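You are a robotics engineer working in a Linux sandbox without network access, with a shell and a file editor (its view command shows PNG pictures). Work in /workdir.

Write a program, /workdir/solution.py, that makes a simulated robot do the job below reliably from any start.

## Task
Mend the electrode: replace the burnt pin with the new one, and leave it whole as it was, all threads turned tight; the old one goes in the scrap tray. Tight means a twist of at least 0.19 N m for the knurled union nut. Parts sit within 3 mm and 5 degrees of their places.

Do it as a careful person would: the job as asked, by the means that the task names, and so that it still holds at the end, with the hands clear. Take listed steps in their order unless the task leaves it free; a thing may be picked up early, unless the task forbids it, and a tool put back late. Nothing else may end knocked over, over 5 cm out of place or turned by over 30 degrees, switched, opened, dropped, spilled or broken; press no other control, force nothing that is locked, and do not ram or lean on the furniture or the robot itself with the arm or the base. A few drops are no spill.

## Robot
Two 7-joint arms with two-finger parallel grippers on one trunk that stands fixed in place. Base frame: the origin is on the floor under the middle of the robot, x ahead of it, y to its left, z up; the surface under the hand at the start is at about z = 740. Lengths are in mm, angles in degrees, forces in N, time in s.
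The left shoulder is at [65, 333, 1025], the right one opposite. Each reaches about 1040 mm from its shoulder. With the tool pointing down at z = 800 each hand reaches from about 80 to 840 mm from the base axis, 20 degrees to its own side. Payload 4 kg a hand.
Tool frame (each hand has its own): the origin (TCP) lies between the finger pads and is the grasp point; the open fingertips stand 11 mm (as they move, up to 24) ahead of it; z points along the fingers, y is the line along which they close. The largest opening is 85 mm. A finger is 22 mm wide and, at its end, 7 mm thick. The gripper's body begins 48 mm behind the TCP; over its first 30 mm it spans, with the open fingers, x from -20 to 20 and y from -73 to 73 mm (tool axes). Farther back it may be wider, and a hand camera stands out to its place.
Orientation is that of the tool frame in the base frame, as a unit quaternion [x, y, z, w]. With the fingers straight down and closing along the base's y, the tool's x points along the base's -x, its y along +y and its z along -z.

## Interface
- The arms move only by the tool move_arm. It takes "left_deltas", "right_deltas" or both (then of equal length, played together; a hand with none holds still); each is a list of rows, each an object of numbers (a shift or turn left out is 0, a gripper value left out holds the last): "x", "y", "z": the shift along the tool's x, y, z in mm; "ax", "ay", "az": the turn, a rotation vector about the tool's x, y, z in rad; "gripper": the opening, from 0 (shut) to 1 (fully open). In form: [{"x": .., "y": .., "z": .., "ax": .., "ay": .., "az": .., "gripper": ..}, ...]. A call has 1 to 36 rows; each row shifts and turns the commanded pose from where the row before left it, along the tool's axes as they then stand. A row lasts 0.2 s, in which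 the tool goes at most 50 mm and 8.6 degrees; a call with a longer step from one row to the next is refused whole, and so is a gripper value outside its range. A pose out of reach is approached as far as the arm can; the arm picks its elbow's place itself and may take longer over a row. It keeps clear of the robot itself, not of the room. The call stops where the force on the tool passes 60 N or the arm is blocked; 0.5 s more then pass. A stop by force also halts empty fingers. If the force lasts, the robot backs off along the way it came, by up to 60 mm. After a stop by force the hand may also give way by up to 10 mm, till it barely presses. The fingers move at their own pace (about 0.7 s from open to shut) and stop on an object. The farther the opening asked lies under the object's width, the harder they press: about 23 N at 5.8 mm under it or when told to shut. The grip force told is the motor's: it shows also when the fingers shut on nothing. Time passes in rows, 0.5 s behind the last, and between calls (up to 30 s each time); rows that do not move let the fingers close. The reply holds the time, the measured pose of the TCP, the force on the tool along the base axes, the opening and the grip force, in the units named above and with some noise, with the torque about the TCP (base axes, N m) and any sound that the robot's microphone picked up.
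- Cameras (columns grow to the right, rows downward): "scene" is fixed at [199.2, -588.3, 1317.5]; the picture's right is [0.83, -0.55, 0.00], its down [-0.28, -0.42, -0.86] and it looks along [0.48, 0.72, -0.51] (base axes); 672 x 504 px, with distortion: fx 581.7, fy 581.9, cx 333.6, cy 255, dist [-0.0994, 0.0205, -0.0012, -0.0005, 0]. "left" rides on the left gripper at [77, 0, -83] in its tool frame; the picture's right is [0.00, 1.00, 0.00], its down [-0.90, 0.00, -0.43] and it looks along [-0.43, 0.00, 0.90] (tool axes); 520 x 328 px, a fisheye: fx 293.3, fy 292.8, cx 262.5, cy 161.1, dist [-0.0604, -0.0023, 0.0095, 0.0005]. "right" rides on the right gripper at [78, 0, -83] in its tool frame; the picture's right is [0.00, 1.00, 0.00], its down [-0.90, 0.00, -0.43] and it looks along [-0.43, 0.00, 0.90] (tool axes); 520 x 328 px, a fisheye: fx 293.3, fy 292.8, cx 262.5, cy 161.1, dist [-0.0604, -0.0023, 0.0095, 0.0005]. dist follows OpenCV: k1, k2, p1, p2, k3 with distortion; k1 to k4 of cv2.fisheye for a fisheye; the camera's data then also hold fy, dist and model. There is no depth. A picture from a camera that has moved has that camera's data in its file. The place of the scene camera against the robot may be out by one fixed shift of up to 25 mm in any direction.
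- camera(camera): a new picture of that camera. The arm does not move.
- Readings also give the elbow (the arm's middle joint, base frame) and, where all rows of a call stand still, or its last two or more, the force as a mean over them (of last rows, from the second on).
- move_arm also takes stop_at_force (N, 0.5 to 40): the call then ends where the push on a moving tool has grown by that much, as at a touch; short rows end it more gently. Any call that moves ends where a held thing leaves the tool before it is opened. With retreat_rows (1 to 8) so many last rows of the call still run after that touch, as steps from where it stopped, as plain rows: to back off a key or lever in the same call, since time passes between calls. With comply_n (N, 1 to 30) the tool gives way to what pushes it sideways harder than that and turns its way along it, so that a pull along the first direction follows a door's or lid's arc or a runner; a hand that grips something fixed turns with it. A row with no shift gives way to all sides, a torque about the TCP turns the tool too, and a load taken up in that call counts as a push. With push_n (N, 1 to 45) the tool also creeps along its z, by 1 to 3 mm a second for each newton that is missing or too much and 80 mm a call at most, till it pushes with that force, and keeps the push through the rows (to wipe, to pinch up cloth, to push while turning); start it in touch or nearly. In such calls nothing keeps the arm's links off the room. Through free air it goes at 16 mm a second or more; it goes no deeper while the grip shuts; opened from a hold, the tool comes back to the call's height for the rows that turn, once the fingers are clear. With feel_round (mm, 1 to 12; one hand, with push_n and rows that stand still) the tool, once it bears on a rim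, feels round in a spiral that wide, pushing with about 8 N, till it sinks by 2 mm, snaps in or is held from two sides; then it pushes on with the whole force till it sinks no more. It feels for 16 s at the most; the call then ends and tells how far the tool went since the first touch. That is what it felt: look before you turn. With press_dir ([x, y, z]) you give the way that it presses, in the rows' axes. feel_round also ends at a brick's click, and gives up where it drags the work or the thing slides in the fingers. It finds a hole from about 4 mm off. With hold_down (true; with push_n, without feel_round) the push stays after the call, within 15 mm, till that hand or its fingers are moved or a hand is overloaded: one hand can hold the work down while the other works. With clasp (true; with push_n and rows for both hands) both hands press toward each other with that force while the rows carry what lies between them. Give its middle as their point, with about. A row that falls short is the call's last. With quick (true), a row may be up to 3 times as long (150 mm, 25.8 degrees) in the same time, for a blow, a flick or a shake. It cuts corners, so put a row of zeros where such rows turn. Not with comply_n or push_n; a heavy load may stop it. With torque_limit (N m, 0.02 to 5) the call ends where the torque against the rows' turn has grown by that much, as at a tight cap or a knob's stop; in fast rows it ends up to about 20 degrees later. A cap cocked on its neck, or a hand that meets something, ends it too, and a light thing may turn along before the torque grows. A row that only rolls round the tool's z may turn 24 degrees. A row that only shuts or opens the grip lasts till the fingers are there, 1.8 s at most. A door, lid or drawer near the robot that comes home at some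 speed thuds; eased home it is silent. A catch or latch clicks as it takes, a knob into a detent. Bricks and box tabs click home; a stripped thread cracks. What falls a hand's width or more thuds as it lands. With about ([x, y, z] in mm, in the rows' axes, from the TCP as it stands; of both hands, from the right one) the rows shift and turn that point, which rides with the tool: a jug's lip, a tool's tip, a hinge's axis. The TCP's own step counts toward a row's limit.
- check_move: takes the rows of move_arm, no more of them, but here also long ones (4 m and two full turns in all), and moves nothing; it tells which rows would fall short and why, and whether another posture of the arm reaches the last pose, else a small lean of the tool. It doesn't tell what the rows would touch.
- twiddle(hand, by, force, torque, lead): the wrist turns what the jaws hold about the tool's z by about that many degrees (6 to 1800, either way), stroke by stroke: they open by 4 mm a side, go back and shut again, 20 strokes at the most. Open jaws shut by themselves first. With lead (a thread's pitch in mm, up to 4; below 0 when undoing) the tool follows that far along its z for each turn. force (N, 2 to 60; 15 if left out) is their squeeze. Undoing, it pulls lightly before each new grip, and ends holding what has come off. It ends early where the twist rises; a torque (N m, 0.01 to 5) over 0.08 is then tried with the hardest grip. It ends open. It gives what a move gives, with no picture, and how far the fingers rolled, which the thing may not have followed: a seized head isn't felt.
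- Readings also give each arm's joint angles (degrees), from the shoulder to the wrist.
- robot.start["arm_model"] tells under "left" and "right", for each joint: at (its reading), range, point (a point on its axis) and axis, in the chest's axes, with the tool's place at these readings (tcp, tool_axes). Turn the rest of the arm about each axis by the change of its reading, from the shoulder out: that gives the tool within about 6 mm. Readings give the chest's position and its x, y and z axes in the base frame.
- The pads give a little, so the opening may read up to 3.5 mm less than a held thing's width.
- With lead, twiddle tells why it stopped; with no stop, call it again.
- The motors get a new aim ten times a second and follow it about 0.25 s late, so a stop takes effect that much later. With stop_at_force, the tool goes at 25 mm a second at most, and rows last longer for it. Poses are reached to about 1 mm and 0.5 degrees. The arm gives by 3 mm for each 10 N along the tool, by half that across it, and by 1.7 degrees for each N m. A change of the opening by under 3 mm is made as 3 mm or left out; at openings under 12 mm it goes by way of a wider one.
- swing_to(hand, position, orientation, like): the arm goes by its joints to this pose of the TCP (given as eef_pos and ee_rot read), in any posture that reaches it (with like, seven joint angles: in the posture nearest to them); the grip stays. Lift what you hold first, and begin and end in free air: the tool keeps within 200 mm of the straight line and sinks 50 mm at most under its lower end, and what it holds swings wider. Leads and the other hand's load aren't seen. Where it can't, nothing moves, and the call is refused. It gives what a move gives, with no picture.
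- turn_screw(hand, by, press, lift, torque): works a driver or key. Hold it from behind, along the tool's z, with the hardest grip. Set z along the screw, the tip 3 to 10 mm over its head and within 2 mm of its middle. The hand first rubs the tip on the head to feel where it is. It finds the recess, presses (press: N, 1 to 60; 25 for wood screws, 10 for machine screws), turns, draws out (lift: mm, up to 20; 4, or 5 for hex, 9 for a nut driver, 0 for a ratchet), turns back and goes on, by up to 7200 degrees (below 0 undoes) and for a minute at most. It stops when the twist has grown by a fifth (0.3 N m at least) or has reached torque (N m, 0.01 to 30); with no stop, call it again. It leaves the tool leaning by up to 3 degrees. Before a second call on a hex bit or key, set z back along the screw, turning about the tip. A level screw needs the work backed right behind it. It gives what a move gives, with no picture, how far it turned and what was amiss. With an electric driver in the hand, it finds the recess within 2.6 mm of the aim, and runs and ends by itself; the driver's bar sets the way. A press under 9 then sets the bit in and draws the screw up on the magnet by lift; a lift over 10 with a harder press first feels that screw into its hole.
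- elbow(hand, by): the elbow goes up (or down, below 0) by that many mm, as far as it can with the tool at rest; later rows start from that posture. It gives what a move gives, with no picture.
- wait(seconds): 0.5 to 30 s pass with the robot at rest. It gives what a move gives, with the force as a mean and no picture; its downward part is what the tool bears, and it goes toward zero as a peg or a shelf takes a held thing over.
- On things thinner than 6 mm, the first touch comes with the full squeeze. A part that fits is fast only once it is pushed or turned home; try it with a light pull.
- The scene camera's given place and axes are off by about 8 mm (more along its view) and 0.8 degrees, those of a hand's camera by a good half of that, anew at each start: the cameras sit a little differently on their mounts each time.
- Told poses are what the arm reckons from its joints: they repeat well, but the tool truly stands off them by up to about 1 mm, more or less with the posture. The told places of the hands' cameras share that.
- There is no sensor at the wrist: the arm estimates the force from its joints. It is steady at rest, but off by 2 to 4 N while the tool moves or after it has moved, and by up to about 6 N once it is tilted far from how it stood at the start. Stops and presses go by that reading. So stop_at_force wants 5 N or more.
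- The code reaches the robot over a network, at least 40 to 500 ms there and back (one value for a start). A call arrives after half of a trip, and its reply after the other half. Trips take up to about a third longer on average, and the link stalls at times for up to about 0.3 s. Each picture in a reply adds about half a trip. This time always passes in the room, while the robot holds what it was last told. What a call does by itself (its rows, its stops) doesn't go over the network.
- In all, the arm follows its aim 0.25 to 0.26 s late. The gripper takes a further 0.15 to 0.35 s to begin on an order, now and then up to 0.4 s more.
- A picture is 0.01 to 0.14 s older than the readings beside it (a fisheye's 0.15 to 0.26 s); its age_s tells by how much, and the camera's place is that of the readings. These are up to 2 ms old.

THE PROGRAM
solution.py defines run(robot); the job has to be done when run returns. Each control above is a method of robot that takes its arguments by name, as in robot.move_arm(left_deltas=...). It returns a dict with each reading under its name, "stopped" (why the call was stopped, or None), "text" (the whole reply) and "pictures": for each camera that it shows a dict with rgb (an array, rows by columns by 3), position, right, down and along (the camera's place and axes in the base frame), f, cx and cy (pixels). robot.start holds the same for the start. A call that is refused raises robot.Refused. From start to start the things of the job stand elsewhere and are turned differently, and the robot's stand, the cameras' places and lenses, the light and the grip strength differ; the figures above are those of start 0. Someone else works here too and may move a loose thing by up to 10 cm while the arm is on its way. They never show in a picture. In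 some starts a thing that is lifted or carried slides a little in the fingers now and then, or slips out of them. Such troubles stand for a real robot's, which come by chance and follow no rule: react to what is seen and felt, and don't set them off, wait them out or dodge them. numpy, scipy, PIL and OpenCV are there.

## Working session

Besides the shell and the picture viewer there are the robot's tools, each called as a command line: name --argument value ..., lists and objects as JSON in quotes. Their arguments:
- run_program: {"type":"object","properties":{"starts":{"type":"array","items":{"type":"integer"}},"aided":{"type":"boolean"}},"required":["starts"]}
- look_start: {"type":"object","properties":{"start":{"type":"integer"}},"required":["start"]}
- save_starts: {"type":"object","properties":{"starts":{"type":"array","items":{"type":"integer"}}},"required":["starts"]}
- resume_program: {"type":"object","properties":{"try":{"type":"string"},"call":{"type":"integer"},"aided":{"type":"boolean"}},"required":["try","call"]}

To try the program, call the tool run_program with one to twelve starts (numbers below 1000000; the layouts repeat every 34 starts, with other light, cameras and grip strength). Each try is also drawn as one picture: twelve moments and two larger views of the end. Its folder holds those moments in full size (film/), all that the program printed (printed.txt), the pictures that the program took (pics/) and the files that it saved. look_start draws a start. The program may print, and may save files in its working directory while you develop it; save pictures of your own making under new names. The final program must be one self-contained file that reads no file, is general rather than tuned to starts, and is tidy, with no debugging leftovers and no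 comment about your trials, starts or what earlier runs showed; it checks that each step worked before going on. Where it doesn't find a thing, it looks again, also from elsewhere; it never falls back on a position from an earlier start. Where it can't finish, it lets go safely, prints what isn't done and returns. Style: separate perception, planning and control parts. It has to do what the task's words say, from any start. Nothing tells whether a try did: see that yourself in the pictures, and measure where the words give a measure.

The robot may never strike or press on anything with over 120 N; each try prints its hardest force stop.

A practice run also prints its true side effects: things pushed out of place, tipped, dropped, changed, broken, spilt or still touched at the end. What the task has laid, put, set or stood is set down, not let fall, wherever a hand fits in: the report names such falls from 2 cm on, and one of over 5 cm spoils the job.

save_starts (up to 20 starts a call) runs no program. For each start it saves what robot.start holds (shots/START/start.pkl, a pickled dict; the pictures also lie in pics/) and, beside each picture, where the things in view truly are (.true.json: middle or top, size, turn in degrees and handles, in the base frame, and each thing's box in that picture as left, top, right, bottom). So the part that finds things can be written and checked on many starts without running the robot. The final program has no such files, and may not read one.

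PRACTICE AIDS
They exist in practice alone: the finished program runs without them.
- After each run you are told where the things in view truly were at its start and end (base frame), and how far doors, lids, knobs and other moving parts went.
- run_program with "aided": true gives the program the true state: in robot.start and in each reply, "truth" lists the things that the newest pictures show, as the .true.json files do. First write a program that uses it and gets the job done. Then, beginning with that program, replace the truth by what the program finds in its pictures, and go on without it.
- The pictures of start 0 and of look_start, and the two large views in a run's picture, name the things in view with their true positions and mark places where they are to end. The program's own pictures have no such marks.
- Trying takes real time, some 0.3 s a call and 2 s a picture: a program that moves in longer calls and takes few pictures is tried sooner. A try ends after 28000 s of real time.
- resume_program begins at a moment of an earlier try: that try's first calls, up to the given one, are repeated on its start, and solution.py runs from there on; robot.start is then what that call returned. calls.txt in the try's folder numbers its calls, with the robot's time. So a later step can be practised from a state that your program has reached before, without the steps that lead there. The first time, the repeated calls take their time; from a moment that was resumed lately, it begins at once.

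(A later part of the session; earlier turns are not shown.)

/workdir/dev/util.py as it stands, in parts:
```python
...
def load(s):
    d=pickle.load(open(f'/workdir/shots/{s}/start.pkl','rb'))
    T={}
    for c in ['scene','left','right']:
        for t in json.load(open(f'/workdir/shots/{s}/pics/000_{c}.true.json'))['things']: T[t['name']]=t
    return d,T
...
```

```bash
cd /workdir/dev; cat s3_parts.py s4_planning.py
```

```text
def rest_poses(shape, place):
    """The ways in which a shape can rest with its middle over place, on a support at place's height."""
    poses = [Body(shape, place, UP)]
    if shape in (HEAD.shape, NUT.shape):
        poses.append(Body(shape, place + shape.height * UP, -UP))
    for turn in range(0, 180 if shape is SLEEVE.shape else 360, 15):
        body = Body(shape, np.zeros(3), unit(level(turn) - (0.105 if shape is HEAD.shape else 0) * UP))
        poses.append(body.moved(at_height(place - body.middle, place[2] - body.heights[0])))
    return poses


def likeness(picture, part, body, others):
    """From 0 to 1: how much the picture looks like the part being there."""
    share = colour_share(picture, body, part.colour, others) / (0.25 if part.colour == "white" else 0.6)
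    return edge_support(Sight(picture, picture.camera, [body], others)) * min(share, 1.0)


def refine_loose(pictures, body, others, search, rise=0.3, tip=0.2):
    """The body fitted to the pictures; its height may change by about rise and its tilt by about tip."""
    def placed(p):
        return body.turned(p[3:], body.middle).moved(p[:3])

    def model(p):
        return [Sight(picture, picture.camera, [placed(p)], others) for picture in pictures]

    return placed(fit(model, [10, 10, rise, tip, tip, 10], search))


def find_part(picture, part, others, allowed):
    """The likeliest loose body of the part in the picture and its likeness, or (None, 0).

    others are bodies known to be there, and allowed tells where a loose part can be."""
    camera, shape = picture.camera, part.shape
    mask = picture.coloured(part.colour)
    for other in others:
        mask &= ~silhouette(picture, other)
    mask = cv2.morphologyEx(mask.astype(np.uint8), cv2.MORPH_CLOSE, np.ones((3, 3), np.uint8))
    best, best_likeness = None, 0.0
    for patch in blobs(mask)[:40]:
        place = camera.on_plane(patch.mean(axis=0), BENCH + shape.height / 2)
        pixel = camera.pixel_size(place)
        extent = 2 * np.linalg.norm(patch - patch.mean(axis=0), axis=1).max() * pixel
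        if not (len(patch) * pixel ** 2 > shape.radius ** 2 and extent < 1.6 * np.hypot(2 * shape.radius, shape.height)
                and allowed(place) and picture.shows(place)):
            continue
        guesses = []
        for body in rest_poses(shape, at_height(place, BENCH)):
            body = body.moved(camera.on_plane(patch.mean(axis=0), body.middle[2]) - body.middle)
            edges = visible_edges(Sight(picture, camera, [body], others))[0]
            if len(edges.pixels) > 8:
                shift = picture.best_shift(edges.pixels, edges.normals, min(16 / pixel, 24))
                merit = picture.edge_strength(edges.pixels + shift, edges.normals).mean()
                middle = camera.on_plane(camera.project(body.middle) + shift, body.middle[2])
                guesses.append((merit + 0.05 * (body.tilt < 5), body.moved(middle - body.middle)))
        for _, guess in sorted(guesses, key=lambda g: -g[0])[:4]:
            body = refine_loose([picture], guess, others, search=0)
            merit = likeness(picture, part, body, others) * silhouette(picture, body)[patch[:, 1], patch[:, 0]].mean()
            if merit > best_likeness:
                best, best_likeness = body, merit
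    return best, best_likeness


def confirm_loose(pictures, part, body, others):
    """The body fitted to pictures from different sides, and its least likeness in them.

    It rests on the bench unless the pictures clearly show it higher."""
    results = []
    for rise in (0, 8):
        eye = pictures[0].camera.eye
        guess = body.moved((eye - body.middle) * rise / (eye[2] - body.middle[2]))
        found = refine_loose(pictures, guess, others, search=0, rise=4)
        if found.heights[0] < BENCH + 2.5:
            found = refine_loose(pictures, found.moved((BENCH - found.heights[0]) * UP), others, search=0, rise=0.05)
        merit = min(likeness(picture, part, found, hidden_by(picture, found, others)) for picture in pictures)
        results.append((found, merit))
    return max(results, key=lambda result: result[1])


def electrode_shift(picture, bodies, held):
    """How far the electrode's bodies stand from their known place in this picture, past the held body."""
    def model(p):
        return [Sight(picture, picture.camera, [body.moved([p[0], p[1], 0]) for body in bodies], [held])]

    return np.append(fit(model, [0.6, 0.6]), 0.0)


def spot_is_free(picture, place, radius, colour, held):
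    """Whether the picture shows nothing but bare bench, or a floor of this colour, round the place."""
    steps = np.arange(-radius, radius + 1, 3.0)
    points = place + np.array([(x, y, 0) for x in steps for y in steps if np.hypot(x, y) <= radius])
    pixels = picture.camera.project(points)
    hidden = cv2.dilate(silhouette(picture, held).astype(np.uint8), np.ones((21, 21), np.uint8)) > 0
    seen = picture.shows(points) & ~lookup(hidden, pixels)
    floor = picture.plain_grey(0.045) if colour is None else picture.coloured(colour)
    return (seen & ~lookup(floor, pixels)).sum() < 0.15 * seen.sum() + 3


def find_on_electrode(picture, part, expected, others):
    """The part's body near the expected one on the electrode, and its likeness."""
    results = []
    for rise in (0, 6, 12):
        def placed(p, rise=rise):
            return expected.turned([p[3], p[4], 0], expected.foot).moved(p[:3] + rise * UP)

        body = placed(fit(lambda p: [Sight(picture, picture.camera, [placed(p)], others)], [0.6, 0.6, 3, 0.7, 0.7]))
        results.append((body, edge_support(Sight(picture, picture.camera, [body], others)) - 0.002 * rise))
    body = max(results, key=lambda result: result[1])[0]
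    return body, likeness(picture, part, body, hidden_by(picture, body, others))


def hidden_by(picture, body, others):
    """Those of others that are nearer to the camera than the body."""
    distance = np.linalg.norm(body.middle - picture.camera.eye)
    return [other for other in others if np.linalg.norm(other.middle - picture.camera.eye) < distance]


def find_in_hand(picture, held):
    """The held body (in the tool frame) as the picture shows it, and its edge support.

    Between the pads it can only slide along them and swivel about their closing line."""
    pivot = np.array([0.0, 0.0, fingertip(picture.opening) - 10])

    def slid(body, p):
        return body.turned([p[3], p[4], 0], pivot).moved(p[:3])

    def sight(body):
        return Sight(picture, picture.camera, [body.out_of(picture.pose)], [])

    unmoved = slid(held, fit(lambda p: [sight(slid(held, p))], [0.25, 0.25, 0.1, 0.1, 0.1]))
    best = unmoved, edge_support(sight(unmoved))
    needed = best[1] + 0.04
    for drop, swivel in [(0, 0), (5, 0), (10, 0), (2, -12), (2, 12), (4, -25), (4, 25)]:
        guess = slid(held, [0, 0, drop, 0, swivel])
        body = slid(guess, fit(lambda p: [sight(slid(guess, p))], [2, 0.3, 3, 0.3, 6], search=5))
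        support = edge_support(sight(body))
        if support > max(needed, best[1]):
            best = body, support
    return best


class BenchMap:
    """Which cells of the bench were seen to be bare."""
    CELL = 5.0

    def __init__(self):
        x, y = np.meshgrid(np.arange(300, 1200, self.CELL), np.arange(-750, 750, self.CELL), indexing="ij")
        self.points = np.stack([x, y, np.full_like(x, BENCH)], axis=-1)
        self.bare = np.zeros(x.shape, bool)
        self.low = np.zeros(x.shape, bool)

    def add(self, picture):
        """Marks what the picture shows to be bare, or to be the tray or the pad, which are low."""
        shown, pixels = picture.shows(self.points), picture.camera.project(self.points)
        self.bare |= shown & lookup(picture.bare_bench(), pixels)
        self.low |= shown & lookup(opened(picture.coloured("red") | picture.coloured("blue"), 9), pixels)

    def room(self):
        """For each cell, the distance to the nearest one that is not bare; specks don't count."""
        taken = np.pad(opened(~self.bare, 2), 1, constant_values=True)
        return cv2.distanceTransform((~taken).astype(np.uint8), cv2.DIST_L2, 5)[1:-1, 1:-1] * self.CELL

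    def back_edge(self, beyond):
        """For each column of cells, the x past beyond where the leaflet or the wall begins."""
        taken = opened(~self.bare & ~self.low & (self.points[..., 0] > beyond), 17)
        taken[-1] = True
        return self.points[taken.argmax(axis=0), 0, 0]


# =============================================================================
# Planning
# =============================================================================

WRIST = 310.0
UPPER_ARM, FOREARM = 421.0, 314.0
ARM_SPAN = (290.0, 726.0)
WRIST_ROLL = 160.0
TRAVEL_MARGIN = 10.0
HOVER_GAP = 14.0
BACKDROP_SLOPE, BACKDROP_HEIGHT = 2.2, 275.0
LEANS = (0, -12, -24, -36)
FLIP_LEANS = (-55, -45)

# What the planner knows of an arm: roll is its last joint, roll_sense that joint's change per degree of yaw.
ArmState = namedtuple("ArmState", "side shoulder pose roll roll_sense")
# A way to do a step: go to hover, from where the hand works down to low.
Option = namedtuple("Option", "cost hover low")
# Where a part is to rest (under its middle), its tilt there, and the height to clear on the way in.
Target = namedtuple("Target", "place tilt above")
# One carry: the hand that does it, the grips it may use, and the places where it may end, the best first.
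Carry = namedtuple("Carry", "side grips targets")


class World:
    """What is known of the bench: the electrode, the parts on it and the loose ones."""

    def __init__(self):
        self.map = BenchMap()
        self.site = None
        self.back_edge = None
        self.tray = None
        self.stack = {}
        self.loose = {}

    def forget(self, part):
        self.stack.pop(part, None)
        self.loose.pop(part, None)

    def fixed_bodies(self, without=None):
        """The holder and the parts on it."""
        return electrode(self.site, []) + [body for part, body in self.stack.items() if part is not without]

    def bodies(self, without=None):
        return self.fixed_bodies(without) + [body for part, body in self.loose.items() if part is not without]

    def top(self):
        """The height of the electrode's highest point."""
        return max(body.heights[1] for body in self.fixed_bodies())

    def on_bench(self, place):
        """Whether a place is on the open bench, before the leaflet and the wall."""
        columns = abs(self.map.points[0, :, 1] - place[1]) < 8
        return bool(columns.any() and 300 < place[0] < self.back_edge[columns].max() + 25)

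    def in_tray(self, place):
        offset = place - self.tray.middle
        return bool(abs(offset @ level(self.tray.heading)) < TRAY_SIZE[0] / 2
                    and abs(offset @ level(self.tray.heading + 90)) < TRAY_SIZE[1] / 2)

    def posts(self, bodies):
        """The bodies and the furnishings as upright posts: x, y, radius and top."""
        posts = [(*self.site[:2], 44, BENCH + 66), (*self.site[:2], 62, BENCH + 12)]
        for body in bodies:
            corners = body.shape.section
            for radius, height in np.vstack([corners, (corners + np.roll(corners, 1, axis=0)) / 2]):
                centre = body.along(height)
                posts.append((*centre[:2], radius, centre[2] + radius * np.hypot(*body.axis[:2])))
        if self.tray is not None:
            length, width = (TRAY_SIZE[k] / 2 * level(self.tray.heading + 90 * k) for k in (0, 1))
            posts += [(*(self.tray.middle + a * length + b * width)[:2], 5, BENCH + TRAY_SIZE[2])
                      for s in np.linspace(-1, 1, 21) for t in (-1, 1) for a, b in ((s, t), (t, s))]
        for y, front in zip(self.map.points[0, ::3, 1], self.back_edge[::3]):
            posts += [(front + depth, y, 9, BENCH + min(25 + BACKDROP_SLOPE * depth, BACKDROP_HEIGHT))
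                      for depth in range(5, 200, 15) if np.hypot(front + depth, y) < 1150]
        return np.array(posts, float)

    def travel_posts(self):
        return np.empty((0, 4)) if self.site is None else self.posts(self.bodies())

    def work_posts(self, part):
        """What the hand has to keep off while it grips the part or sets it down."""
        if self.site is None:
            return np.empty((0, 4))
        return self.posts([body for other, body in self.loose.items() if other is not part])

    def room_at(self, places, without=None):
        """How far these places are from anything that stands on the bench."""
        cells = np.round((places[:, :2] - self.map.points[0, 0, :2]) / self.map.CELL).astype(int)
        room = self.map.room()[cells[:, 0], cells[:, 1]]
        for part, body in self.loose.items():
            if part is not without:
                room = np.minimum(room, np.linalg.norm(places[:, :2] - body.middle[:2], axis=1) - body.shape.radius)
        if self.tray is not None:
            room = np.minimum(room, np.linalg.norm(places - self.tray.middle, axis=1) - 100)
        return room

    def parking_spots(self, arm, part):
        """Bare places on the bench that the arm reaches straight from above, the best first."""
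        places = self.map.points[::4, ::4].reshape(-1, 3)
        room = self.room_at(places, part)
        from_site = np.linalg.norm(places[:, :2] - self.site[:2], axis=1)
        from_shoulder = np.linalg.norm(places[:, :2] - arm.shoulder[:2], axis=1)
        cost = from_site - 1.5 * np.minimum(room, 95) + 2 * np.maximum(places[:, 0] - self.site[0] + 30, 0)
        usable = (room > 50) & (from_site > 130) & (from_site < 330) & (from_shoulder > 420) & (from_shoulder < 680)
        return places[usable][np.argsort(cost[usable])]


def hand_balls(opening):
    """Balls (x, y, z, radius in the tool frame) that fill the hand and its camera."""
    half, tip = opening / 2, fingertip(opening)
    balls = [(0, 0, -100, 45), (0, 0, -150, 48), (0, 0, -210, 48), (0, 0, -270, 48), (0, 0, -320, 52),
             (80, 0, -88, 29), (68, 0, -165, 42), (-48, 0, -108, 24)]
    for side in (-1, 1):
        balls += [(x, side * (half + 3.5), tip - 4, 4) for x in (-7, 0, 7)]
        balls += [(x, side * (half + 6), tip - back, 7) for x in (-5, 5) for back in (15, 27)]
        balls += [(0, side * (half + 14), tip - 45, 18), (0, side * (half / 2 + 32), -60, 22)]
    return np.array(balls, float)


def loaded_balls(opening, held):
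    """The balls of the hand and small ones on the rims of what it holds, if anything."""
    if held is None:
        return hand_balls(opening)
    marks = np.array([(r, z, phi) for r, z in held.shape.rims for phi in np.arange(12) * np.pi / 6])
    points = held.surface(marks, np.array([300.0, 900.0, 0.0]))
    return np.vstack([hand_balls(opening), np.column_stack([points, np.ones(len(points))])])


def clearance(poses, balls, posts):
    """The least gap between the balls, at any of the poses, and the posts."""
    least = np.inf
    for pose in poses:
        centres = pose.position + balls[:, :3] @ pose.frame.T
        near = posts[np.linalg.norm(posts[:, :2] - pose.position[:2], axis=1) < 330]
        sideways = np.linalg.norm(centres[:, None, :2] - near[:, :2], axis=-1) - near[:, 2]
        gaps = np.hypot(np.maximum(sideways, 0), np.maximum(centres[:, 2:] - near[:, 3], 0)) - balls[:, 3:]
        least = min(least, gaps.min(initial=np.inf))
    return float(least)


def headroom(poses, balls):
    """The least gap between the balls, at any of the poses, and the bench."""
    return min(float((pose.position[2] + balls[:, :3] @ pose.frame[2] - balls[:, 3]).min()) for pose in poses) - BENCH


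def wrist_of(pose):
    return pose.position - WRIST * pose.frame[:, 2]


def in_reach(arm, pose):
    """Whether the wrist is within the arm's span, and bent neither too far nor through its straight position."""
    span = wrist_of(pose) - arm.shoulder
    distance = np.linalg.norm(span)
    if not ARM_SPAN[0] < distance < ARM_SPAN[1]:
        return False
    dip = np.degrees(np.arccos((distance ** 2 + FOREARM ** 2 - UPPER_ARM ** 2) / (2 * distance * FOREARM)))
    forearm = rotation(dip * unit(np.cross(UP, span))) @ unit(span)
    return 22 < angle_between(forearm, pose.frame[:, 2]) < 112


def yaw_to(arm, goal):
    """The turn about the vertical to goal that keeps the last joint in its range, and where it leaves that joint."""
    yaw = heading(goal.frame[:, 1]) - heading(arm.pose.frame[:, 1])
    swing = wrapped(heading(wrist_of(goal) - arm.shoulder) - heading(wrist_of(arm.pose) - arm.shoulder))
    roll = wrapped(arm.roll + arm.roll_sense * (yaw - swing))
    return (roll - arm.roll) * arm.roll_sense + swing, roll


def steps_between(start, goal, yaw=None, step=35.0):
    """Poses, one for each row, on the straight way to goal, turning by yaw about the vertical."""
    if yaw is None:
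        yaw = wrapped(heading(goal.frame[:, 1]) - heading(start.frame[:, 1]))
    rest = Rotation.from_matrix(rotation(-yaw * UP) @ goal.frame @ start.frame.T).as_rotvec(degrees=True)
    shift = goal.position - start.position
    count = int(max(np.linalg.norm(shift) / step, (abs(yaw) + np.linalg.norm(rest)) / 8.0)) + 1
    return [Pose(start.position + s * shift, rotation(s * yaw * UP) @ rotation(s * rest) @ start.frame)
            for s in np.arange(1, count + 1) / count]


def route(arm, goal, balls, posts):
    """Poses that lead to goal clear of the posts and the bench, straight or over them, or None."""
    yaw, start = yaw_to(arm, goal)[0], arm.pose

    def room(poses):
        return min(clearance(poses, balls, posts), headroom(poses, balls))

    margin = min(TRAVEL_MARGIN, room([start, goal]) - 0.5)
    ways = [[(start, goal, yaw)]]
    for height in max(start.position[2], goal.position[2]) + np.arange(0, 200, 20):
        up, over = (pose.raised(height - pose.position[2]) for pose in (start, goal))
        ways.append([(start, up, 0.0), (up, over, yaw), (over, goal, 0.0)])
    for legs in ways:
        fine = [pose for leg in legs for pose in steps_between(*leg, step=12.0)]
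        if all(in_reach(arm, pose) for pose in fine[2::2]) and room(fine) >= margin:
            return [pose for leg in legs for pose in steps_between(*leg)]
    return None


def workable(world, arm, options, opening, part=None):
    """Those options that the arm reaches with room for its hand, the best first."""
    rated, balls = [], hand_balls(opening)
    travel_posts, work_posts = world.travel_posts(), world.work_posts(part)
    for option in options:
        roll = abs(yaw_to(arm, option.hover)[1])
        if roll < WRIST_ROLL and in_reach(arm, option.hover) and in_reach(arm, option.low):
            room = clearance(steps_between(option.hover, option.low, step=20.0), balls, work_posts)
            if min(room, clearance([option.hover], balls, travel_posts) - 3, headroom([option.low], balls)) > 1:
                turn = abs(yaw_to(arm, option.hover)[0])
                rated.append(option._replace(cost=option.cost + (roll / 90) ** 2 + turn / 180 + max(25 - room, 0) / 5))
    return sorted(rated, key=lambda option: option.cost)


def camera_sides(arm, place):
    """Headings for the camera's side of the hand, all round."""
    return heading(place - arm.shoulder) + np.arange(0, 360, 20)


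def look_options(arm, place, distance, leans, unlike=()):
    """Poses with place this far ahead of the TCP; those cost least whose camera is far from the eyes in unlike."""
    options = []
    for lean in leans:
        for side in camera_sides(arm, place):
            frame = tool_frame(side, lean)
            pose = Pose(place - distance * frame[:, 2], frame)
            eye = pose.position + frame @ [77.0, 0.0, -83.0]
            novelty = min([angle_between(eye - place, other - place) for other in unlike] + [35.0])
            options.append(Option(leans.index(lean) + (35 - novelty) / 4, pose, pose))
    return options


def grip_width(part, body):
    """How wide the part is where it is gripped: upside down, its widest rim is uppermost."""
    return 2 * part.shape.radius if body.inverted else part.width


def open_width(part, body):
    """How far the fingers open to go round the part."""
    return min(max(grip_width(part, body), 2 * part.shape.radius - 8) + 18, 85)


def grip_pose(part, body, frame):
    """The pose with this frame in which the pads hold the body and keep off what it rests on."""
    corner = FINGER_WIDTH / 2 * abs(frame[2, 0])
    if body.upright:
        tips = body.along(part.hold + corner)
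    elif body.inverted:
        tips = body.along(min(12.0, part.shape.height - 3.5 - corner))
    else:
        tips = body.along(part.hold + FINGER_WIDTH / 2 * abs(frame[:, 0] @ body.axis))
        tips = at_height(tips, max(tips[2] - 8, body.heights[0] + 2.5 + corner))
    return Pose(tips - fingertip(grip_width(part, body)) * frame[:, 2], frame)


def grip_options(arm, part, body, lean, above):
    """Grips with this lean, each from a hover pose with the fingertips over the height above."""
    if body.upright or body.inverted:
        sides = camera_sides(arm, body.foot)
    else:
        sides = [heading(-body.axis)] + ([] if lean in FLIP_LEANS else [heading(body.axis)])
    options = []
    for side in sides:
        low = grip_pose(part, body, tool_frame(side, lean))
        tips = low.position[2] + fingertip(0) * low.frame[2, 2] - FINGER_WIDTH / 2 * abs(low.frame[2, 0])
        options.append(Option(0.0, low.raised(max(above + HOVER_GAP - tips, 45)), low))
    return options


def pinched(body, pose):
    """The body in the tool frame once the pads have shut on it and so centred it."""
    local = body.into(pose)
    return Body(body.shape, local.foot * [1, 0, 1], unit(local.axis * [1, 0, 1]))


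def lean_when_upright(held):
    """The lean of the tool at which the held body stands upright."""
    return float(np.degrees(np.arctan2(-held.axis[0], -held.axis[2])))


def rest_option(held, target, side):
    """Setting the held body down at the target, with the camera toward side."""
    leans = wrapped(lean_when_upright(held) + np.array([-target.tilt, target.tilt]))
    frame = tool_frame(side, min(leans, key=abs))
    body = held.out_of(Pose(np.zeros(3), frame))
    low = Pose(target.place - at_height(body.middle, body.heights[0]), frame)
    return Option(0.0, low.raised(max(target.above + HOVER_GAP - target.place[2], 30)), low)


def rest_options(arm, held, target):
    """Ways to set the held body down; one that is laid down is best left pointing at the shoulder."""
    options = [rest_option(held, target, side) for side in camera_sides(arm, target.place)]
    if not target.tilt:
        return options
    inward = at_height(arm.shoulder - target.place, 0)
    return [o._replace(cost=angle_between(o.low.frame @ held.axis, inward) / 20) for o in options]


def find_carry(world, arms, part, body, leans, targets):
    """The most upright way in which one of the arms takes the body to one of the targets, or None."""
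    opening = open_width(part, body)
    above = world.top() if part in world.stack else body.heights[1]
    for lean in leans:
        for arm in arms:
            grips = workable(world, arm, grip_options(arm, part, body, lean, above), opening, part)
            if grips:
                held = pinched(body, grips[0].low)
                good = [t for t in targets if workable(world, arm, rest_options(arm, held, t), opening, part)]
                if good:
                    return Carry(arm.side, grips, good)
    return None


def plan_carry(world, arms, part, body, target):
    """The next carry of a part: to target if one hand can do that, else to a handier place on the bench.

    arms come in their order of preference; without a target the part is put aside."""
    if body.upright and target is not None:
        carry = find_carry(world, arms, part, body, LEANS[:1] if part is NUT else LEANS, [target])
        if carry:
            return carry
    if body.upright:
        ways = [(LEANS, 0)]
    elif body.inverted:
        ways = [(FLIP_LEANS, 90)]
    else:
        ways = [(FLIP_LEANS, 0), (LEANS[:3], 90)]
    spots = spread_out(world.parking_spots(arms[0], part), 45.0, 10)
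    for leans, tilt in ways:
        carry = find_carry(world, arms, part, body, leans, [Target(spot, tilt, BENCH + 20) for spot in spots])
        if carry:
            return carry
    raise Trouble(f"no hand can take the {part.name} from where it is")


def spread_out(places, spacing, count):
    """The first places that are at least spacing apart."""
    kept = []
    for place in places:
        if len(kept) < count and all(apart(place, other) >= spacing for other in kept):
            kept.append(place)
    return kept
```

```bash
cd /workdir/dev; cat s5_control.py s6_job.py
```

```text
# =============================================================================
# Control
# =============================================================================

MAX_ROWS = 36
STILL = {"x": 0.0}
FULL_OPENING = 85.0


class Arm:
    """One arm with its hand and camera. aim is the commanded pose, from which rows count."""

    def __init__(self, robot, side):
        self.robot, self.side = robot, side
        self.mount = NO_MOUNT_ERROR
        self.part = self.held = None
        self.resting = False
        model, start = robot.start["arm_model"][side], robot.start
        self.shoulder = np.array(start["chest position"]) + np.array(model["point"][1]) @ np.array(start["chest axes"])
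        self.roll_sense = -np.sign(np.array(model["axis"][6]) @ np.array(model["tool_axes"][2]))
        self._read(start)
        self.aim = self.pose

    def _read(self, reply):
        def reading(name):
            return reply[f"{self.side}_{name}"]

        self.pose = Pose(np.array(reading("eef_pos"), float), Rotation.from_quat(reading("ee_rot")).as_matrix())
        self.twist = float(np.array(reading("wrist_torque")) @ -self.pose.frame[:, 2])
        self.opening = reading("grip_width")
        self.roll = reading("joint angles")[6]

    @property
    def state(self):
        return ArmState(self.side, self.shoulder, self.aim, self.roll, self.roll_sense)

    @property
    def wound(self):
        """How far the upright hand is rolled about its z from having its camera turned away from the shoulder."""
        return wrapped(heading(self.aim.position - self.shoulder) - heading(self.aim.frame[:, 0]))

    def _rows(self, poses):
        rows = []
        for before, after in zip([self.aim] + poses, poses):
            shift = (after.position - before.position) @ before.frame
            turn = Rotation.from_matrix(before.frame.T @ after.frame).as_rotvec()
            rows.append({key: round(float(value), 6)
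                         for key, value in zip(("x", "y", "z", "ax", "ay", "az"), [*shift, *turn])})
        return rows

    def _move(self, rows, **options):
        """Plays the rows and tells why they were stopped, if they were."""
        reply = self.robot.move_arm(**{f"{self.side}_deltas": rows}, **options)
        self._read(reply)
        if reply["stopped"] or "push_n" in options:
            self.aim = self.pose
        if self.held is not None and self.opening < self.gripped - 5:
            self.part = self.held = None
            raise Mishap("a part slipped out of the fingers")
        return reply["stopped"]

    def can_follow(self, poses):
        stride = 1 + len(poses) // MAX_ROWS
        rows = self._rows(poses[::-stride][::-1])
        return "every row is in reach" in self.robot.check_move(**{f"{self.side}_deltas": rows})

    def follow(self, poses, **options):
        """Goes through the poses, one for each row, and tells whether it came to their end."""
        for first in range(0, len(poses), MAX_ROWS - 1):
            chunk = poses[first:first + MAX_ROWS - 1]
            rows, self.aim = self._rows(chunk), chunk[-1]
            if self._move(rows + [STILL], **options):
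                return False
        return True

    def travel(self, poses):
        """Goes through free air, and makes sure that it has arrived."""
        self.resting = False
        ran = self.follow(poses)
        miss = self.pose.position - self.aim.position
        turn = Rotation.from_matrix(self.pose.frame @ self.aim.frame.T).as_rotvec(degrees=True)
        if not ran or np.linalg.norm(miss) > 4 or np.linalg.norm(turn) > 3:
            self.aim = self.pose
            raise Mishap(f"the {self.side} arm did not get where it was sent")
        self.aim = Pose(self.aim.position + 0.4 * miss, rotation(0.4 * turn) @ self.aim.frame)

    def creep(self, goal, force=6.0):
        """Goes slowly to goal, and tells whether it got there without a touch."""
        return self.follow(steps_between(self.aim, goal, step=3.0), stop_at_force=force)

    def feel_in(self):
        """Presses down lightly and feels round for the hole."""
        self._move([STILL] * 3, push_n=8.0, feel_round=4.0, press_dir=[float(c) for c in -UP @ self.aim.frame])

    def roll_by(self, degrees, step=20.0, pitch=0.0, **options):
        """Rolls the hand, following a thread of this pitch, and tells whether it went all the way."""
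        count = int(np.ceil(abs(degrees) / step))
        poses = [Pose(self.aim.position + self.aim.frame[:, 2] * pitch * angle / 360,
                      self.aim.frame @ rotation([0, 0, angle])) for angle in np.arange(1, count + 1) * degrees / count]
        return self.follow(poses, **options)

    def open_to(self, opening):
        self.part = self.held = None
        if abs(opening - self.opening) > 3:
            self._move([{"gripper": opening / FULL_OPENING}])

    def shut(self, width):
        """Shuts the fingers and tells whether they hold something of this width."""
        self._move([{"gripper": 0.0}])
        return -4.0 < self.opening - width < 2.5

    def take(self, part, body):
        """Notes that the shut fingers hold the part, which was seen as this body."""
        self.part, self.held, self.gripped = part, pinched(body, self.pose), self.opening

    def look(self):
        return Picture(self.robot.camera(camera=self.side)["pictures"][self.side], self.mount, self.pose, self.opening)


# =============================================================================
# The job
# =============================================================================

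ATTEMPTS = 8
LIKELY = 0.3
STROKE = 240.0
TIGHT = 0.19


class Job:
    def __init__(self, robot):
        self.robot = robot
        self.arms = [Arm(robot, "left"), Arm(robot, "right")]
        self.world = World()
        self.last_place = {}
        self.tight = False

    # ---- Getting about

    def reach(self, arm, options, part=None):
        """Takes the arm to the hover pose of the best option that it can work, and returns that option."""
        balls, posts = loaded_balls(arm.opening, arm.held), self.world.travel_posts()
        for option in workable(self.world, arm.state, options, arm.opening, part)[:12]:
            poses = route(arm.state, option.hover, balls, posts)
            if poses and arm.can_follow(poses + [option.low]):
                arm.travel(poses)
                return option
        raise Mishap(f"the {arm.side} arm found no free way")

    def rest(self, arm):
        """Takes the arm up and out to its side."""
        if not arm.resting:
            self.reach(arm, look_options(arm.state, arm.shoulder + [310, 0.4 * arm.shoulder[1], 20], 0, (0,)))
            arm.resting = True

    def use(self, side):
        """The arm on this side, with the other one out of its way."""
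        self.rest(next(arm for arm in self.arms if arm.side != side))
        return next(arm for arm in self.arms if arm.side == side)

    def view(self, place, distance, leans=(0, -15, -30, -42), unlike=(), arms=None):
        """A picture of the place from the first arm that can take one."""
        for arm in arms or self.arms:
            options = look_options(arm.state, place, distance, leans, unlike)
            if workable(self.world, arm.state, options, arm.opening):
                self.reach(self.use(arm.side), options)
                return arm.look()
        raise Mishap("no hand can look there")

    def tour(self, near):
        """Pictures of the bench from high up, beginning near a place."""
        places = [np.array([x, y, BENCH]) for x in (480, 720) for y in (-450, -150, 150, 450)]
        for leans in ((-25, -35), (0, -15, -35)):
            for place in [at_height(near, BENCH)] + sorted(places, key=lambda place: apart(place, near)):
                try:
                    yield self.view(place, 300, leans)
                except Mishap:
                    continue

    # ---- Finding things

    def survey(self):
        """Maps the bench, finds the electrode, the tray and the new pin, and trues both cameras."""
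        world, whole = self.world, [OLD_PIN, SLEEVE, HEAD, NUT]
        pictures = [Picture(self.robot.start["pictures"][arm.side], arm.mount, arm.pose, arm.opening)
                    for arm in self.arms]
        for arm in self.arms:
            self.reach(arm, look_options(arm.state, np.array([740, 0.65 * arm.shoulder[1], BENCH + 40]), 340, (-25,)))
            pictures.append(arm.look())
        more = self.tour(np.array([600.0, 0.0, BENCH]))

        def first(find, name):
            for picture in chain(pictures[::-1], more):
                if picture not in pictures:
                    pictures.append(picture)
                found = find(picture)
                if found is not None:
                    return found
            raise Trouble(f"the {name} is nowhere to be seen")

        site = first(lambda picture: find_electrode([picture], whole), "electrode")
        world.tray = first(find_tray, "scrap tray")
        for picture in pictures:
            world.map.add(picture)
        world.back_edge = world.map.back_edge(site[0] + 70)
        world.site, world.stack = site, {part: seated(part, site) for part in whole}
        self.arms.sort(key=lambda arm: apart(arm.shoulder, site))
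        for arm in self.arms[::-1]:
            self.true_camera(arm, whole)
        self.last_place = {part: world.site for part in whole}
        sightings = [find_part(picture, NEW_PIN, world.bodies(), world.on_bench) for picture in pictures]
        body, merit = max(sightings, key=lambda sighting: sighting[1])
        self.last_place[NEW_PIN] = body.middle if merit > LIKELY else world.site + [-60, 150, 0]
        self.locate(NEW_PIN)

    def true_camera(self, arm, whole):
        """Finds how the arm's camera sits on its mount, and exactly where the electrode is."""
        world, pictures = self.world, []
        for distance in (150, 90, 130, 80, 110, 160):
            eyes = [picture.camera.eye for picture in pictures]
            pictures.append(self.view(world.site + 105 * UP, distance, unlike=eyes, arms=[arm]))
            if len(pictures) >= 4:
                mount, site, support = calibrate(pictures, world.site, whole)
                if support > LIKELY:
                    arm.mount, world.site = mount, site
                    world.stack = {part: seated(part, site) for part in whole}
                    return
        raise Trouble(f"the {arm.side} camera's pictures of the electrode do not agree")

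    def locate(self, part):
        """Looks for the part where it was last, then all over, and returns its body."""
        near = self.last_place[part]
        body = self.spot_on_electrode(part) if apart(near, self.world.site) < 60 else None
        body = body or self.spot_on_bench(part, near)
        if body is None:
            for picture in self.tour(near):
                guess, merit = find_part(picture, part, self.world.bodies(part), self.world.on_bench)
                body = self.spot_on_bench(part, guess.middle) if merit > LIKELY else None
                if body:
                    break
        body = body or self.spot_on_electrode(part)
        if body is None:
            raise Trouble(f"the {part.name} is nowhere to be seen")
        self.last_place[part] = body.middle
        return body

    def spot_on_electrode(self, part):
        world = self.world
        picture = self.view(seated(part, world.site).middle, 100, arms=self.arms[:1])
        body, merit = find_on_electrode(picture, part, seated(part, world.site), world.fixed_bodies(part))
        if merit < LIKELY:
            return None
        world.forget(part)
        world.stack[part] = body
        return body

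    def spot_on_bench(self, part, near):
        """The part's body from two close pictures that agree on it, or None."""
        world = self.world
        others = world.bodies(part)
        first = self.view(at_height(near, BENCH + 20), 150)
        body, merit = find_part(first, part, others, world.on_bench)
        if merit < LIKELY:
            return None
        second = self.view(body.middle, 120, unlike=[first.camera.eye])
        body, merit = confirm_loose([first, second], part, body, others)
        if merit < LIKELY:
            return None
        world.forget(part)
        world.loose[part] = body
        return body

    def spot_tray(self):
        for picture in self.tour(self.world.tray.middle):
            tray = find_tray(picture)
            if tray:
                self.world.tray = tray
                return
        raise Trouble("the scrap tray is nowhere to be seen")

    # ---- Handling parts

    def pick(self, arm, part, body, grips):
        """Grips the part and lifts it clear."""
        world = self.world
        arm.open_to(open_width(part, body))
        option = self.reach(arm, grips, part)
        if part in world.loose:
            picture, others = arm.look(), world.bodies(part)
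            body = refine_loose([picture], body, others, search=4)
            if likeness(picture, part, body, hidden_by(picture, body, others)) < LIKELY:
                raise Mishap(f"the {part.name} is no longer where it was")
        low = grip_pose(part, body, option.low.frame)
        hover = low.raised(option.hover.position[2] - low.position[2])
        arm.travel(steps_between(arm.aim, hover))
        if not (arm.creep(low) and arm.shut(grip_width(part, body))):
            arm.open_to(open_width(part, body))
            arm.travel(steps_between(arm.aim, hover))
            raise Mishap(f"the fingers missed the {part.name}")
        screwed_on = part is NUT and part in world.stack
        world.forget(part)
        if screwed_on:
            self.undo_nut(arm, body, hover)
        else:
            arm.take(part, body)
            if not arm.creep(hover, force=12):
                raise Mishap(f"the {part.name} does not come away")

    def put(self, arm, part, targets):
        """Sets the held part down at the first of the targets that takes it, else on a bare spot."""
        spots = spread_out(self.world.parking_spots(arm.state, part), 45.0, 6)
        for target in targets + [Target(spot, targets[0].tilt, BENCH + 20) for spot in spots]:
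            try:
                option = self.reach(arm, rest_options(arm.state, arm.held, target), part)
            except Mishap:
                if arm.held is None:
                    raise
                continue
            on_electrode = apart(target.place, self.world.site) < 5
            if (self.insert if on_electrode else self.set_down)(arm, part, target, option):
                body = arm.held.out_of(arm.pose)
                if on_electrode and part is NUT:
                    self.do_up_nut(arm)
                arm.open_to(open_width(part, body))
                self.last_place[part] = body.middle
                arm.travel(steps_between(arm.aim, arm.aim.raised(max(body.heights[1] + 38 - arm.aim.position[2], 30))))
                (self.world.stack if on_electrode else self.world.loose)[part] = body
                return
        raise Trouble(f"there is no place to set the {part.name} down")

    def set_down(self, arm, part, target, option):
        """Lowers the held part onto the bench or into the tray, if the place is still free."""
        picture = arm.look()
        arm.held = find_in_hand(picture, arm.held)[0]
        colour = "red" if self.world.in_tray(target.place) else None
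        if not spot_is_free(picture, target.place, part.shape.radius + 18, colour, arm.held.out_of(arm.pose)):
            return False
        option = rest_option(arm.held, target, heading(np.cross(option.low.frame[:, 1], -UP)))
        arm.travel(steps_between(arm.aim, option.hover))
        arm.creep(option.low.raised(-1.5))
        if arm.pose.position[2] - option.low.position[2] < 6:
            return True
        arm.travel(steps_between(arm.aim, option.hover))
        return False

    def insert(self, arm, part, target, option):
        """Lowers the held part onto the electrode, feeling for its way where it catches."""
        side = heading(np.cross(option.low.frame[:, 1], -UP))
        for _ in range(3):
            picture = arm.look()
            arm.held = find_in_hand(picture, arm.held)[0]
            shift = electrode_shift(picture, self.world.fixed_bodies(), arm.held.out_of(arm.pose))
            option = rest_option(arm.held, target._replace(place=target.place + shift), side)
            arm.travel(steps_between(arm.aim, option.hover))
            arm.creep(option.low.raised(-1.5))
            if arm.pose.position[2] - option.low.position[2] > 2.5:
                arm.feel_in()
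                arm.creep(arm.aim.raised(option.low.position[2] - 1.5 - arm.aim.position[2]))
            if arm.pose.position[2] - option.low.position[2] < 2.5:
                return True
            arm.creep(arm.aim.raised(option.hover.position[2] - arm.aim.position[2]), force=15)
        return False

    # ---- The nut

    def regrip_nut(self, arm, sense):
        """Lets go of the nut, winds the hand back for a stroke in this sense, and grips again."""
        arm.open_to(NUT.width + 14)
        arm.roll_by(-sense * STROKE / 2 - arm.wound, step=24)
        if not arm.shut(NUT.width):
            raise Mishap("the fingers missed the nut")

    def undo_nut(self, arm, body, hover):
        """Unscrews the gripped nut, stroke by stroke, till a light pull lifts it off."""
        self.tight = False
        free = seated(NUT, self.world.site).moved(THREAD * UP)
        left = (free.foot[2] - body.foot[2]) / PITCH * 360 + 200
        while left > -4 * 360:
            stroke = STROKE / 2 + arm.wound
            arm.roll_by(-stroke, pitch=PITCH if left > 200 else 0)
            left -= stroke
            if left < 0:
                low = arm.aim
                arm.take(NUT, free)
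                if arm.creep(low.raised(hover.position[2] - low.position[2])):
                    return
                arm.creep(low, force=15)
            self.regrip_nut(arm, -1)
        raise Trouble("the nut does not come off")

    def do_up_nut(self, arm):
        """Screws the held nut down, slowly where its seat is near, till it is tight."""
        idle, to_seat = [arm.twist], THREAD / PITCH * 360
        while to_seat > -3 * 360:
            before = arm.wound
            pace, limit = (15, 0.45) if to_seat > STROKE + 60 else (6, 0.3)
            ran = arm.roll_by(STROKE / 2 - before, pace, PITCH if to_seat > 0 else 0, torque_limit=limit)
            if not ran and self.wring(arm, np.mean(idle)) > 1.4 * TIGHT:
                self.tight = True
                return
            to_seat -= max(arm.wound - before, 30)
            self.regrip_nut(arm, 1)
            idle.append(arm.twist)

    @staticmethod
    def wring(arm, idle):
        """Twists on in small steps while the nut resists, and returns the greatest twist that it bore.

        The arm's reading ripples with the angle, so three steps are averaged."""
        twists, greatest = [], 0.0
        while len(twists) < 22 and greatest < 2.1 * TIGHT:
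            arm.roll_by(2.0)
            twists.append(arm.twist - idle)
            greatest = max(greatest, sum(twists[-3:]) / 3)
            if len(twists) > 7 and greatest < 0.6 * TIGHT:
                break
        return greatest

    # ---- The steps

    def bring(self, part, aim, done):
        """Carries the part to the target that aim() gives, till a look shows that done(body) holds."""
        for _ in range(ATTEMPTS):
            arm = self.arms[0]
            try:
                body = self.locate(part)
                if done(body):
                    return
                target = aim()
                carry = plan_carry(self.world, [arm.state for arm in self.arms], part, body, target)
                arm = self.use(carry.side)
                self.pick(arm, part, body, carry.grips)
                self.put(arm, part, carry.targets)
            except Mishap as mishap:
                print(f"Trying again: {mishap}.")
                self.recover(arm, part)
        raise Trouble(f"the {part.name} could not be brought to its place")

    def recover(self, arm, part):
        """Frees the hand after a mishap, and notes where to look for the part."""
        if part not in self.world.stack and part not in self.world.loose:
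            self.last_place[part] = arm.pose.position
        if arm.opening < 5 or arm.held is not None:
            arm.open_to(min(part.width + 18, FULL_OPENING))
        arm.creep(arm.aim.raised(max(self.world.top() + 50 - arm.aim.position[2], 0)), force=15)

    def put_aside(self, part):
        self.bring(part, lambda: None, lambda body: part in self.world.loose)

    def scrap(self, part):
        def aim():
            self.spot_tray()
            return Target(self.world.tray.middle + TRAY_FLOOR * UP, 0, BENCH + TRAY_SIZE[2])

        def done(body):
            return part in self.world.loose and self.world.in_tray(body.middle)

        self.bring(part, aim, done)

    def mount(self, part):
        seat = seated(part, self.world.site)

        def aim():
            top = max(body.heights[1] for body in self.world.fixed_bodies(part))
            return Target(seat.foot + (THREAD if part is NUT else 0) * UP, 0, top)

        def done(body):
            return (part in self.world.stack and np.linalg.norm(body.foot - seat.foot) < 2.5 and body.tilt < 4
                    and (part is not NUT or self.tight))

        self.bring(part, aim, done)

    def steps(self):
        return [("find the parts", self.survey),
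                ("take off the union nut", lambda: self.put_aside(NUT)),
                ("take off the copper head", lambda: self.put_aside(HEAD)),
                ("take off the sleeve", lambda: self.put_aside(SLEEVE)),
                ("put the burnt pin in the scrap tray", lambda: self.scrap(OLD_PIN)),
                ("set the new pin in the holder", lambda: self.mount(NEW_PIN)),
                ("put the sleeve back", lambda: self.mount(SLEEVE)),
                ("put the copper head back", lambda: self.mount(HEAD)),
                ("do the union nut up tight", lambda: self.mount(NUT))]

    def withdraw(self):
        for arm in self.arms:
            self.rest(arm)


def run(robot):
    job = Job(robot)
    to_do = job.steps()
    try:
        while to_do:
            to_do[0][1]()
            del to_do[0]
    except (Trouble, Mishap, robot.Refused) as trouble:
        print(f"Stopped, because {trouble}. Not done: {'; '.join(name for name, _ in to_do)}.")
    job.withdraw()
```

```bash
cd /workdir; ls; ls runs; ls shots | head -50 | tr '\n' ' '; cat dev/util.py; python3 -c "
import pickle,numpy as np
np.set_printoptions(precision=3,suppress=True,linewidth=200)
s=pickle.load(open('shots/0/start.pkl','rb'))
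print(s.keys())
for h in ('left','right'):
    m=s['arm_model'][h]
    for k,v in m.items(): print(h,k,np.array(v).tolist())
"
```

```text
dev
pics
runs
shots
solution.py
start0
003_start0
004_start0
005_start0
006_start0
007_start0
008_start0
009_start0
010_start0
011_start10
011_start12
011_start15
011_start16
011_start17
011_start2
011_start22
011_start24
011_start26
011_start33
011_start4
011_start8
0 1 10 11 12 13 14 15 16 17 18 19 2 20 21 22 23 24 25 26 27 28 29 3 30 31 32 33 4 5 6 7 8 9 import pickle, json, numpy as np, cv2
def load(s):
    d=pickle.load(open(f'/workdir/shots/{s}/start.pkl','rb'))
    T={}
    for c in ['scene','left','right']:
        for t in json.load(open(f'/workdir/shots/{s}/pics/000_{c}.true.json'))['things']: T[t['name']]=t
    return d,T
def montage(ims,cols,path=None):
    h=max(i.shape[0] for i in ims); w=max(i.shape[1] for i in ims)
    rows=(len(ims)+cols-1)//cols
    M=np.zeros((rows*h,cols*w,3),np.uint8)
    for k,i in enumerate(ims):
        r,c=divmod(k,cols); M[r*h:r*h+i.shape[0],c*w:c*w+i.shape[1]]=i
    if path: cv2.imwrite(path,M[:,:,::-1])
    return M
def label(im,t):
    im=np.ascontiguousarray(im).copy()
    cv2.putText(im,str(t),(4,18),cv2.FONT_HERSHEY_SIMPLEX,0.6,(255,255,0),2); return im
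import glob,os
def rd(p): return cv2.imread(p)[:,:,::-1]
def runpics(run,names,cols,out,scale=1,crop=None):
    ims=[]
    for n in names:
        f=glob.glob(f'/workdir/runs/{run}*/pics/{n}*.png')[0]
        im=rd(f)
        if crop: im=im[crop[1]:crop[3],crop[0]:crop[2]]
        if scale!=1: im=cv2.resize(im,None,fx=scale,fy=scale,interpolation=cv2.INTER_CUBIC if scale>1 else cv2.INTER_AREA)
        ims.append(label(im,os.path.basename(f)[:-4]))
    montage(ims,cols,out)
dict_keys(['stopped', 'text', 'time', 'left_eef_pos', 'left_ee_rot', 'left_ft_force', 'left_wrist_torque', 'left_grip_width', 'left_grip_force', 'left_joint angles', 'left_elbow', 'right_eef_pos', 'right_ee_rot', 'right_ft_force', 'right_wrist_torque', 'right_grip_width', 'right_grip_force', 'right_joint angles', 'right_elbow', 'chest position', 'chest axes', 'pictures', 'arm_model'])
left at [57.39, 24.78, 76.73, 89.28, -24.13, 85.14, -159.7]
left range [[-175.0, 175.0], [-126.0, 126.0], [-175.0, 175.0], [2.0, 145.0], [-175.0, 175.0], [-117.0, 117.0], [-175.0, 175.0]]
left point [[60.0, 330.0, -128.4], [64.5, 332.9, 0.0], [117.4, 262.1, 191.0], [166.7, 182.2, 379.4], [363.4, 248.5, 359.1], [462.5, 284.8, 350.1], [462.5, 284.7, 182.7]]
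left axis [[0.0, 0.0, -1.0], [0.8424, 0.5389, 0.0], [0.2259, -0.3531, 0.9079], [-0.2828, 0.8681, 0.4079], [0.935, 0.3444, -0.0849], [-0.3456, 0.9384, 0.0007], [-0.0004, 0.0006, -1.0]]
left slides [False, False, False, False, False, False, False]
left tcp [462.5, 284.8, 40.6]
left tool_axes [[-1.0, 0.0015, 0.0004], [0.0015, 1.0, 0.0006], [-0.0004, 0.0006, -1.0]]
right at [19.17, 21.48, -20.07, 66.98, 7.25, 92.66, 142.44]
right range [[-175.0, 175.0], [-126.0, 126.0], [-175.0, 175.0], [2.0, 145.0], [-175.0, 175.0], [-117.0, 117.0], [-175.0, 175.0]]
right point [[60.0, -330.0, -128.4], [61.8, -335.1, 0.0], [136.6, -315.8, 195.8], [205.5, -285.5, 392.3], [366.6, -153.5, 403.0], [450.3, -88.8, 408.0], [450.3, -88.6, 240.6]]
right axis [[0.0, 0.0, 1.0], [-0.3284, 0.9446, 0.0], [-0.3459, -0.1202, -0.9305], [-0.6101, 0.7823, 0.1257], [-0.7914, -0.6095, -0.0474], [-0.6102, 0.7923, -0.0004], [-0.001, -0.0003, 1.0]]
right slides [False, False, False, False, False, False, False]
right tcp [450.5, -88.6, 98.5]
right tool_axes [[-1.0, -0.0007, -0.001], [-0.0007, 1.0, 0.0003], [0.001, 0.0003, -1.0]]
```

```bash
cd /workdir; python3 -c "
import pickle,numpy as np,glob
for i in range(34):
    s=pickle.load(open(f'shots/{i}/start.pkl','rb'))
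    print(i,*[str([int(x) for x in s[h+k]]).replace(' ','') for h in ('left','right') for k in ('_eef_pos','_joint angles')], np.round(s['chest position']).tolist())
"
```

```text
0 [462,285,1065] [57,24,76,89,-24,85,-159] [450,-88,1123] [19,21,-20,67,7,92,142] [-0.0, 0.0, 1025.0]
1 [421,184,1093] [-1,12,-29,85,6,84,151] [404,-220,1155] [-25,11,-54,78,9,94,152] [0.0, -0.0, 1025.0]
2 [422,181,1079] [-3,13,-32,86,7,81,150] [429,-165,1112] [-7,16,-43,79,11,88,144] [0.0, -0.0, 1025.0]
3 [409,207,1162] [-15,11,-44,75,8,96,152] [448,-102,1085] [14,20,-24,75,8,85,142] [-0.0, 0.0, 1025.0]
4 [440,131,1139] [9,18,-27,69,8,94,145] [418,-191,1122] [-18,15,-53,80,12,89,145] [0.0, 0.0, 1025.0]
5 [413,200,1096] [-2,10,-27,86,4,83,154] [451,-89,1112] [18,21,-20,69,7,90,142] [0.0, 0.0, 1025.0]
6 [433,151,1108] [0,16,-34,78,9,87,145] [408,-210,1120] [-31,17,-67,83,15,89,144] [-0.0, 0.0, 1025.0]
7 [403,220,1158] [-14,9,-38,78,5,94,156] [433,-153,1086] [-3,18,-40,81,11,84,143] [-0.0, 0.0, 1025.0]
8 [392,241,1103] [130,-34,74,93,33,95,125] [440,-133,1066] [-1,21,-41,82,13,81,139] [-0.0, 0.0, 1025.0]
9 [469,274,1080] [-25,19,-47,82,14,83,158] [423,-179,1150] [-2,13,-33,74,7,94,150] [0.0, 0.0, 1025.0]
10 [480,254,1059] [-7,18,-23,84,7,79,162] [363,-98,1138] [35,9,-2,79,0,91,142] [-0.0, -0.0, 1025.0]
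11 [394,235,1142] [3,5,-13,83,1,91,163] [444,-116,1070] [10,20,-26,79,8,82,143] [-0.0, 0.0, 1025.0]
12 [351,133,1160] [33,5,0,79,0,94,146] [401,-224,1121] [-39,18,-77,85,18,90,142] [0.0, 0.0, 1025.0]
13 [426,170,1120] [5,13,-23,78,5,89,151] [364,-94,1160] [34,9,-4,74,0,95,141] [-0.0, 0.0, 1025.0]
14 [428,164,1101] [0,15,-32,81,7,86,148] [405,-216,1122] [-37,22,-80,83,21,92,138] [-0.0, -0.0, 1025.0]
15 [441,127,1065] [3,20,-35,81,11,81,141] [368,-275,1162] [114,-25,70,86,23,101,139] [0.0, 0.0, 1025.0]
16 [450,304,1058] [128,-38,84,92,38,91,136] [363,-98,1147] [34,9,-3,77,0,93,142] [-0.0, -0.0, 1025.0]
17 [442,315,1133] [-45,20,-69,78,19,93,158] [437,-142,1090] [0,18,-38,79,11,85,142] [-0.0, -0.0, 1025.0]
18 [418,189,1148] [-1,11,-28,76,5,93,153] [428,-165,1134] [-1,15,-35,75,8,92,147] [-0.0, 0.0, 1025.0]
19 [415,199,1078] [-11,12,-39,89,8,81,151] [491,-232,1060] [-16,24,-44,80,16,82,152] [0.0, 0.0, 1025.0]
20 [426,172,1114] [0,14,-31,79,7,88,149] [492,-228,1064] [-15,24,-43,79,16,82,152] [0.0, -0.0, 1025.0]
21 [388,245,1132] [-1,4,-17,86,1,89,164] [447,-104,1095] [12,20,-26,74,9,87,141] [0.0, -0.0, 1025.0]
22 [445,111,1066] [12,20,-25,79,8,82,142] [471,-271,1056] [-37,33,-77,85,32,86,140] [-0.0, 0.0, 1025.0]
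23 [367,83,1136] [27,11,-14,77,2,91,138] [393,-237,1112] [-45,26,-91,88,26,92,134] [0.0, 0.0, 1025.0]
24 [410,207,1129] [-12,10,-39,81,6,89,153] [419,-187,1086] [-22,18,-60,86,16,84,141] [-0.0, 0.0, 1025.0]
25 [484,245,1062] [-12,20,-34,82,11,80,158] [477,-259,1063] [-34,34,-78,83,33,88,138] [-0.0, -0.0, 1025.0]
26 [413,201,1152] [-2,10,-27,76,4,94,155] [428,-166,1103] [-9,17,-46,80,12,87,143] [0.0, -0.0, 1025.0]
27 [411,206,1097] [-6,10,-32,87,5,83,154] [436,-145,1086] [-1,18,-39,80,11,84,142] [-0.0, -0.0, 1025.0]
28 [430,161,1104] [3,15,-28,80,7,86,148] [414,-199,1104] [-27,18,-65,84,16,87,142] [-0.0, 0.0, 1024.0]
29 [485,245,1063] [-9,19,-29,81,9,80,159] [362,-102,1156] [36,8,0,76,0,94,143] [-0.0, -0.0, 1025.0]
30 [358,115,1159] [26,7,-10,77,1,94,142] [434,-149,1088] [-4,18,-42,81,12,85,142] [-0.0, -0.0, 1025.0]
31 [412,203,1129] [-11,11,-39,81,7,89,153] [446,-110,1080] [12,20,-25,77,8,84,142] [-0.0, -0.0, 1025.0]
32 [414,199,1105] [-7,11,-34,85,6,85,153] [440,-132,1110] [4,19,-34,75,10,89,142] [-0.0, -0.0, 1025.0]
33 [362,100,1160] [36,9,0,75,0,95,142] [468,-276,1090] [-38,30,-77,81,30,91,143] [-0.0, 0.0, 1025.0]
```

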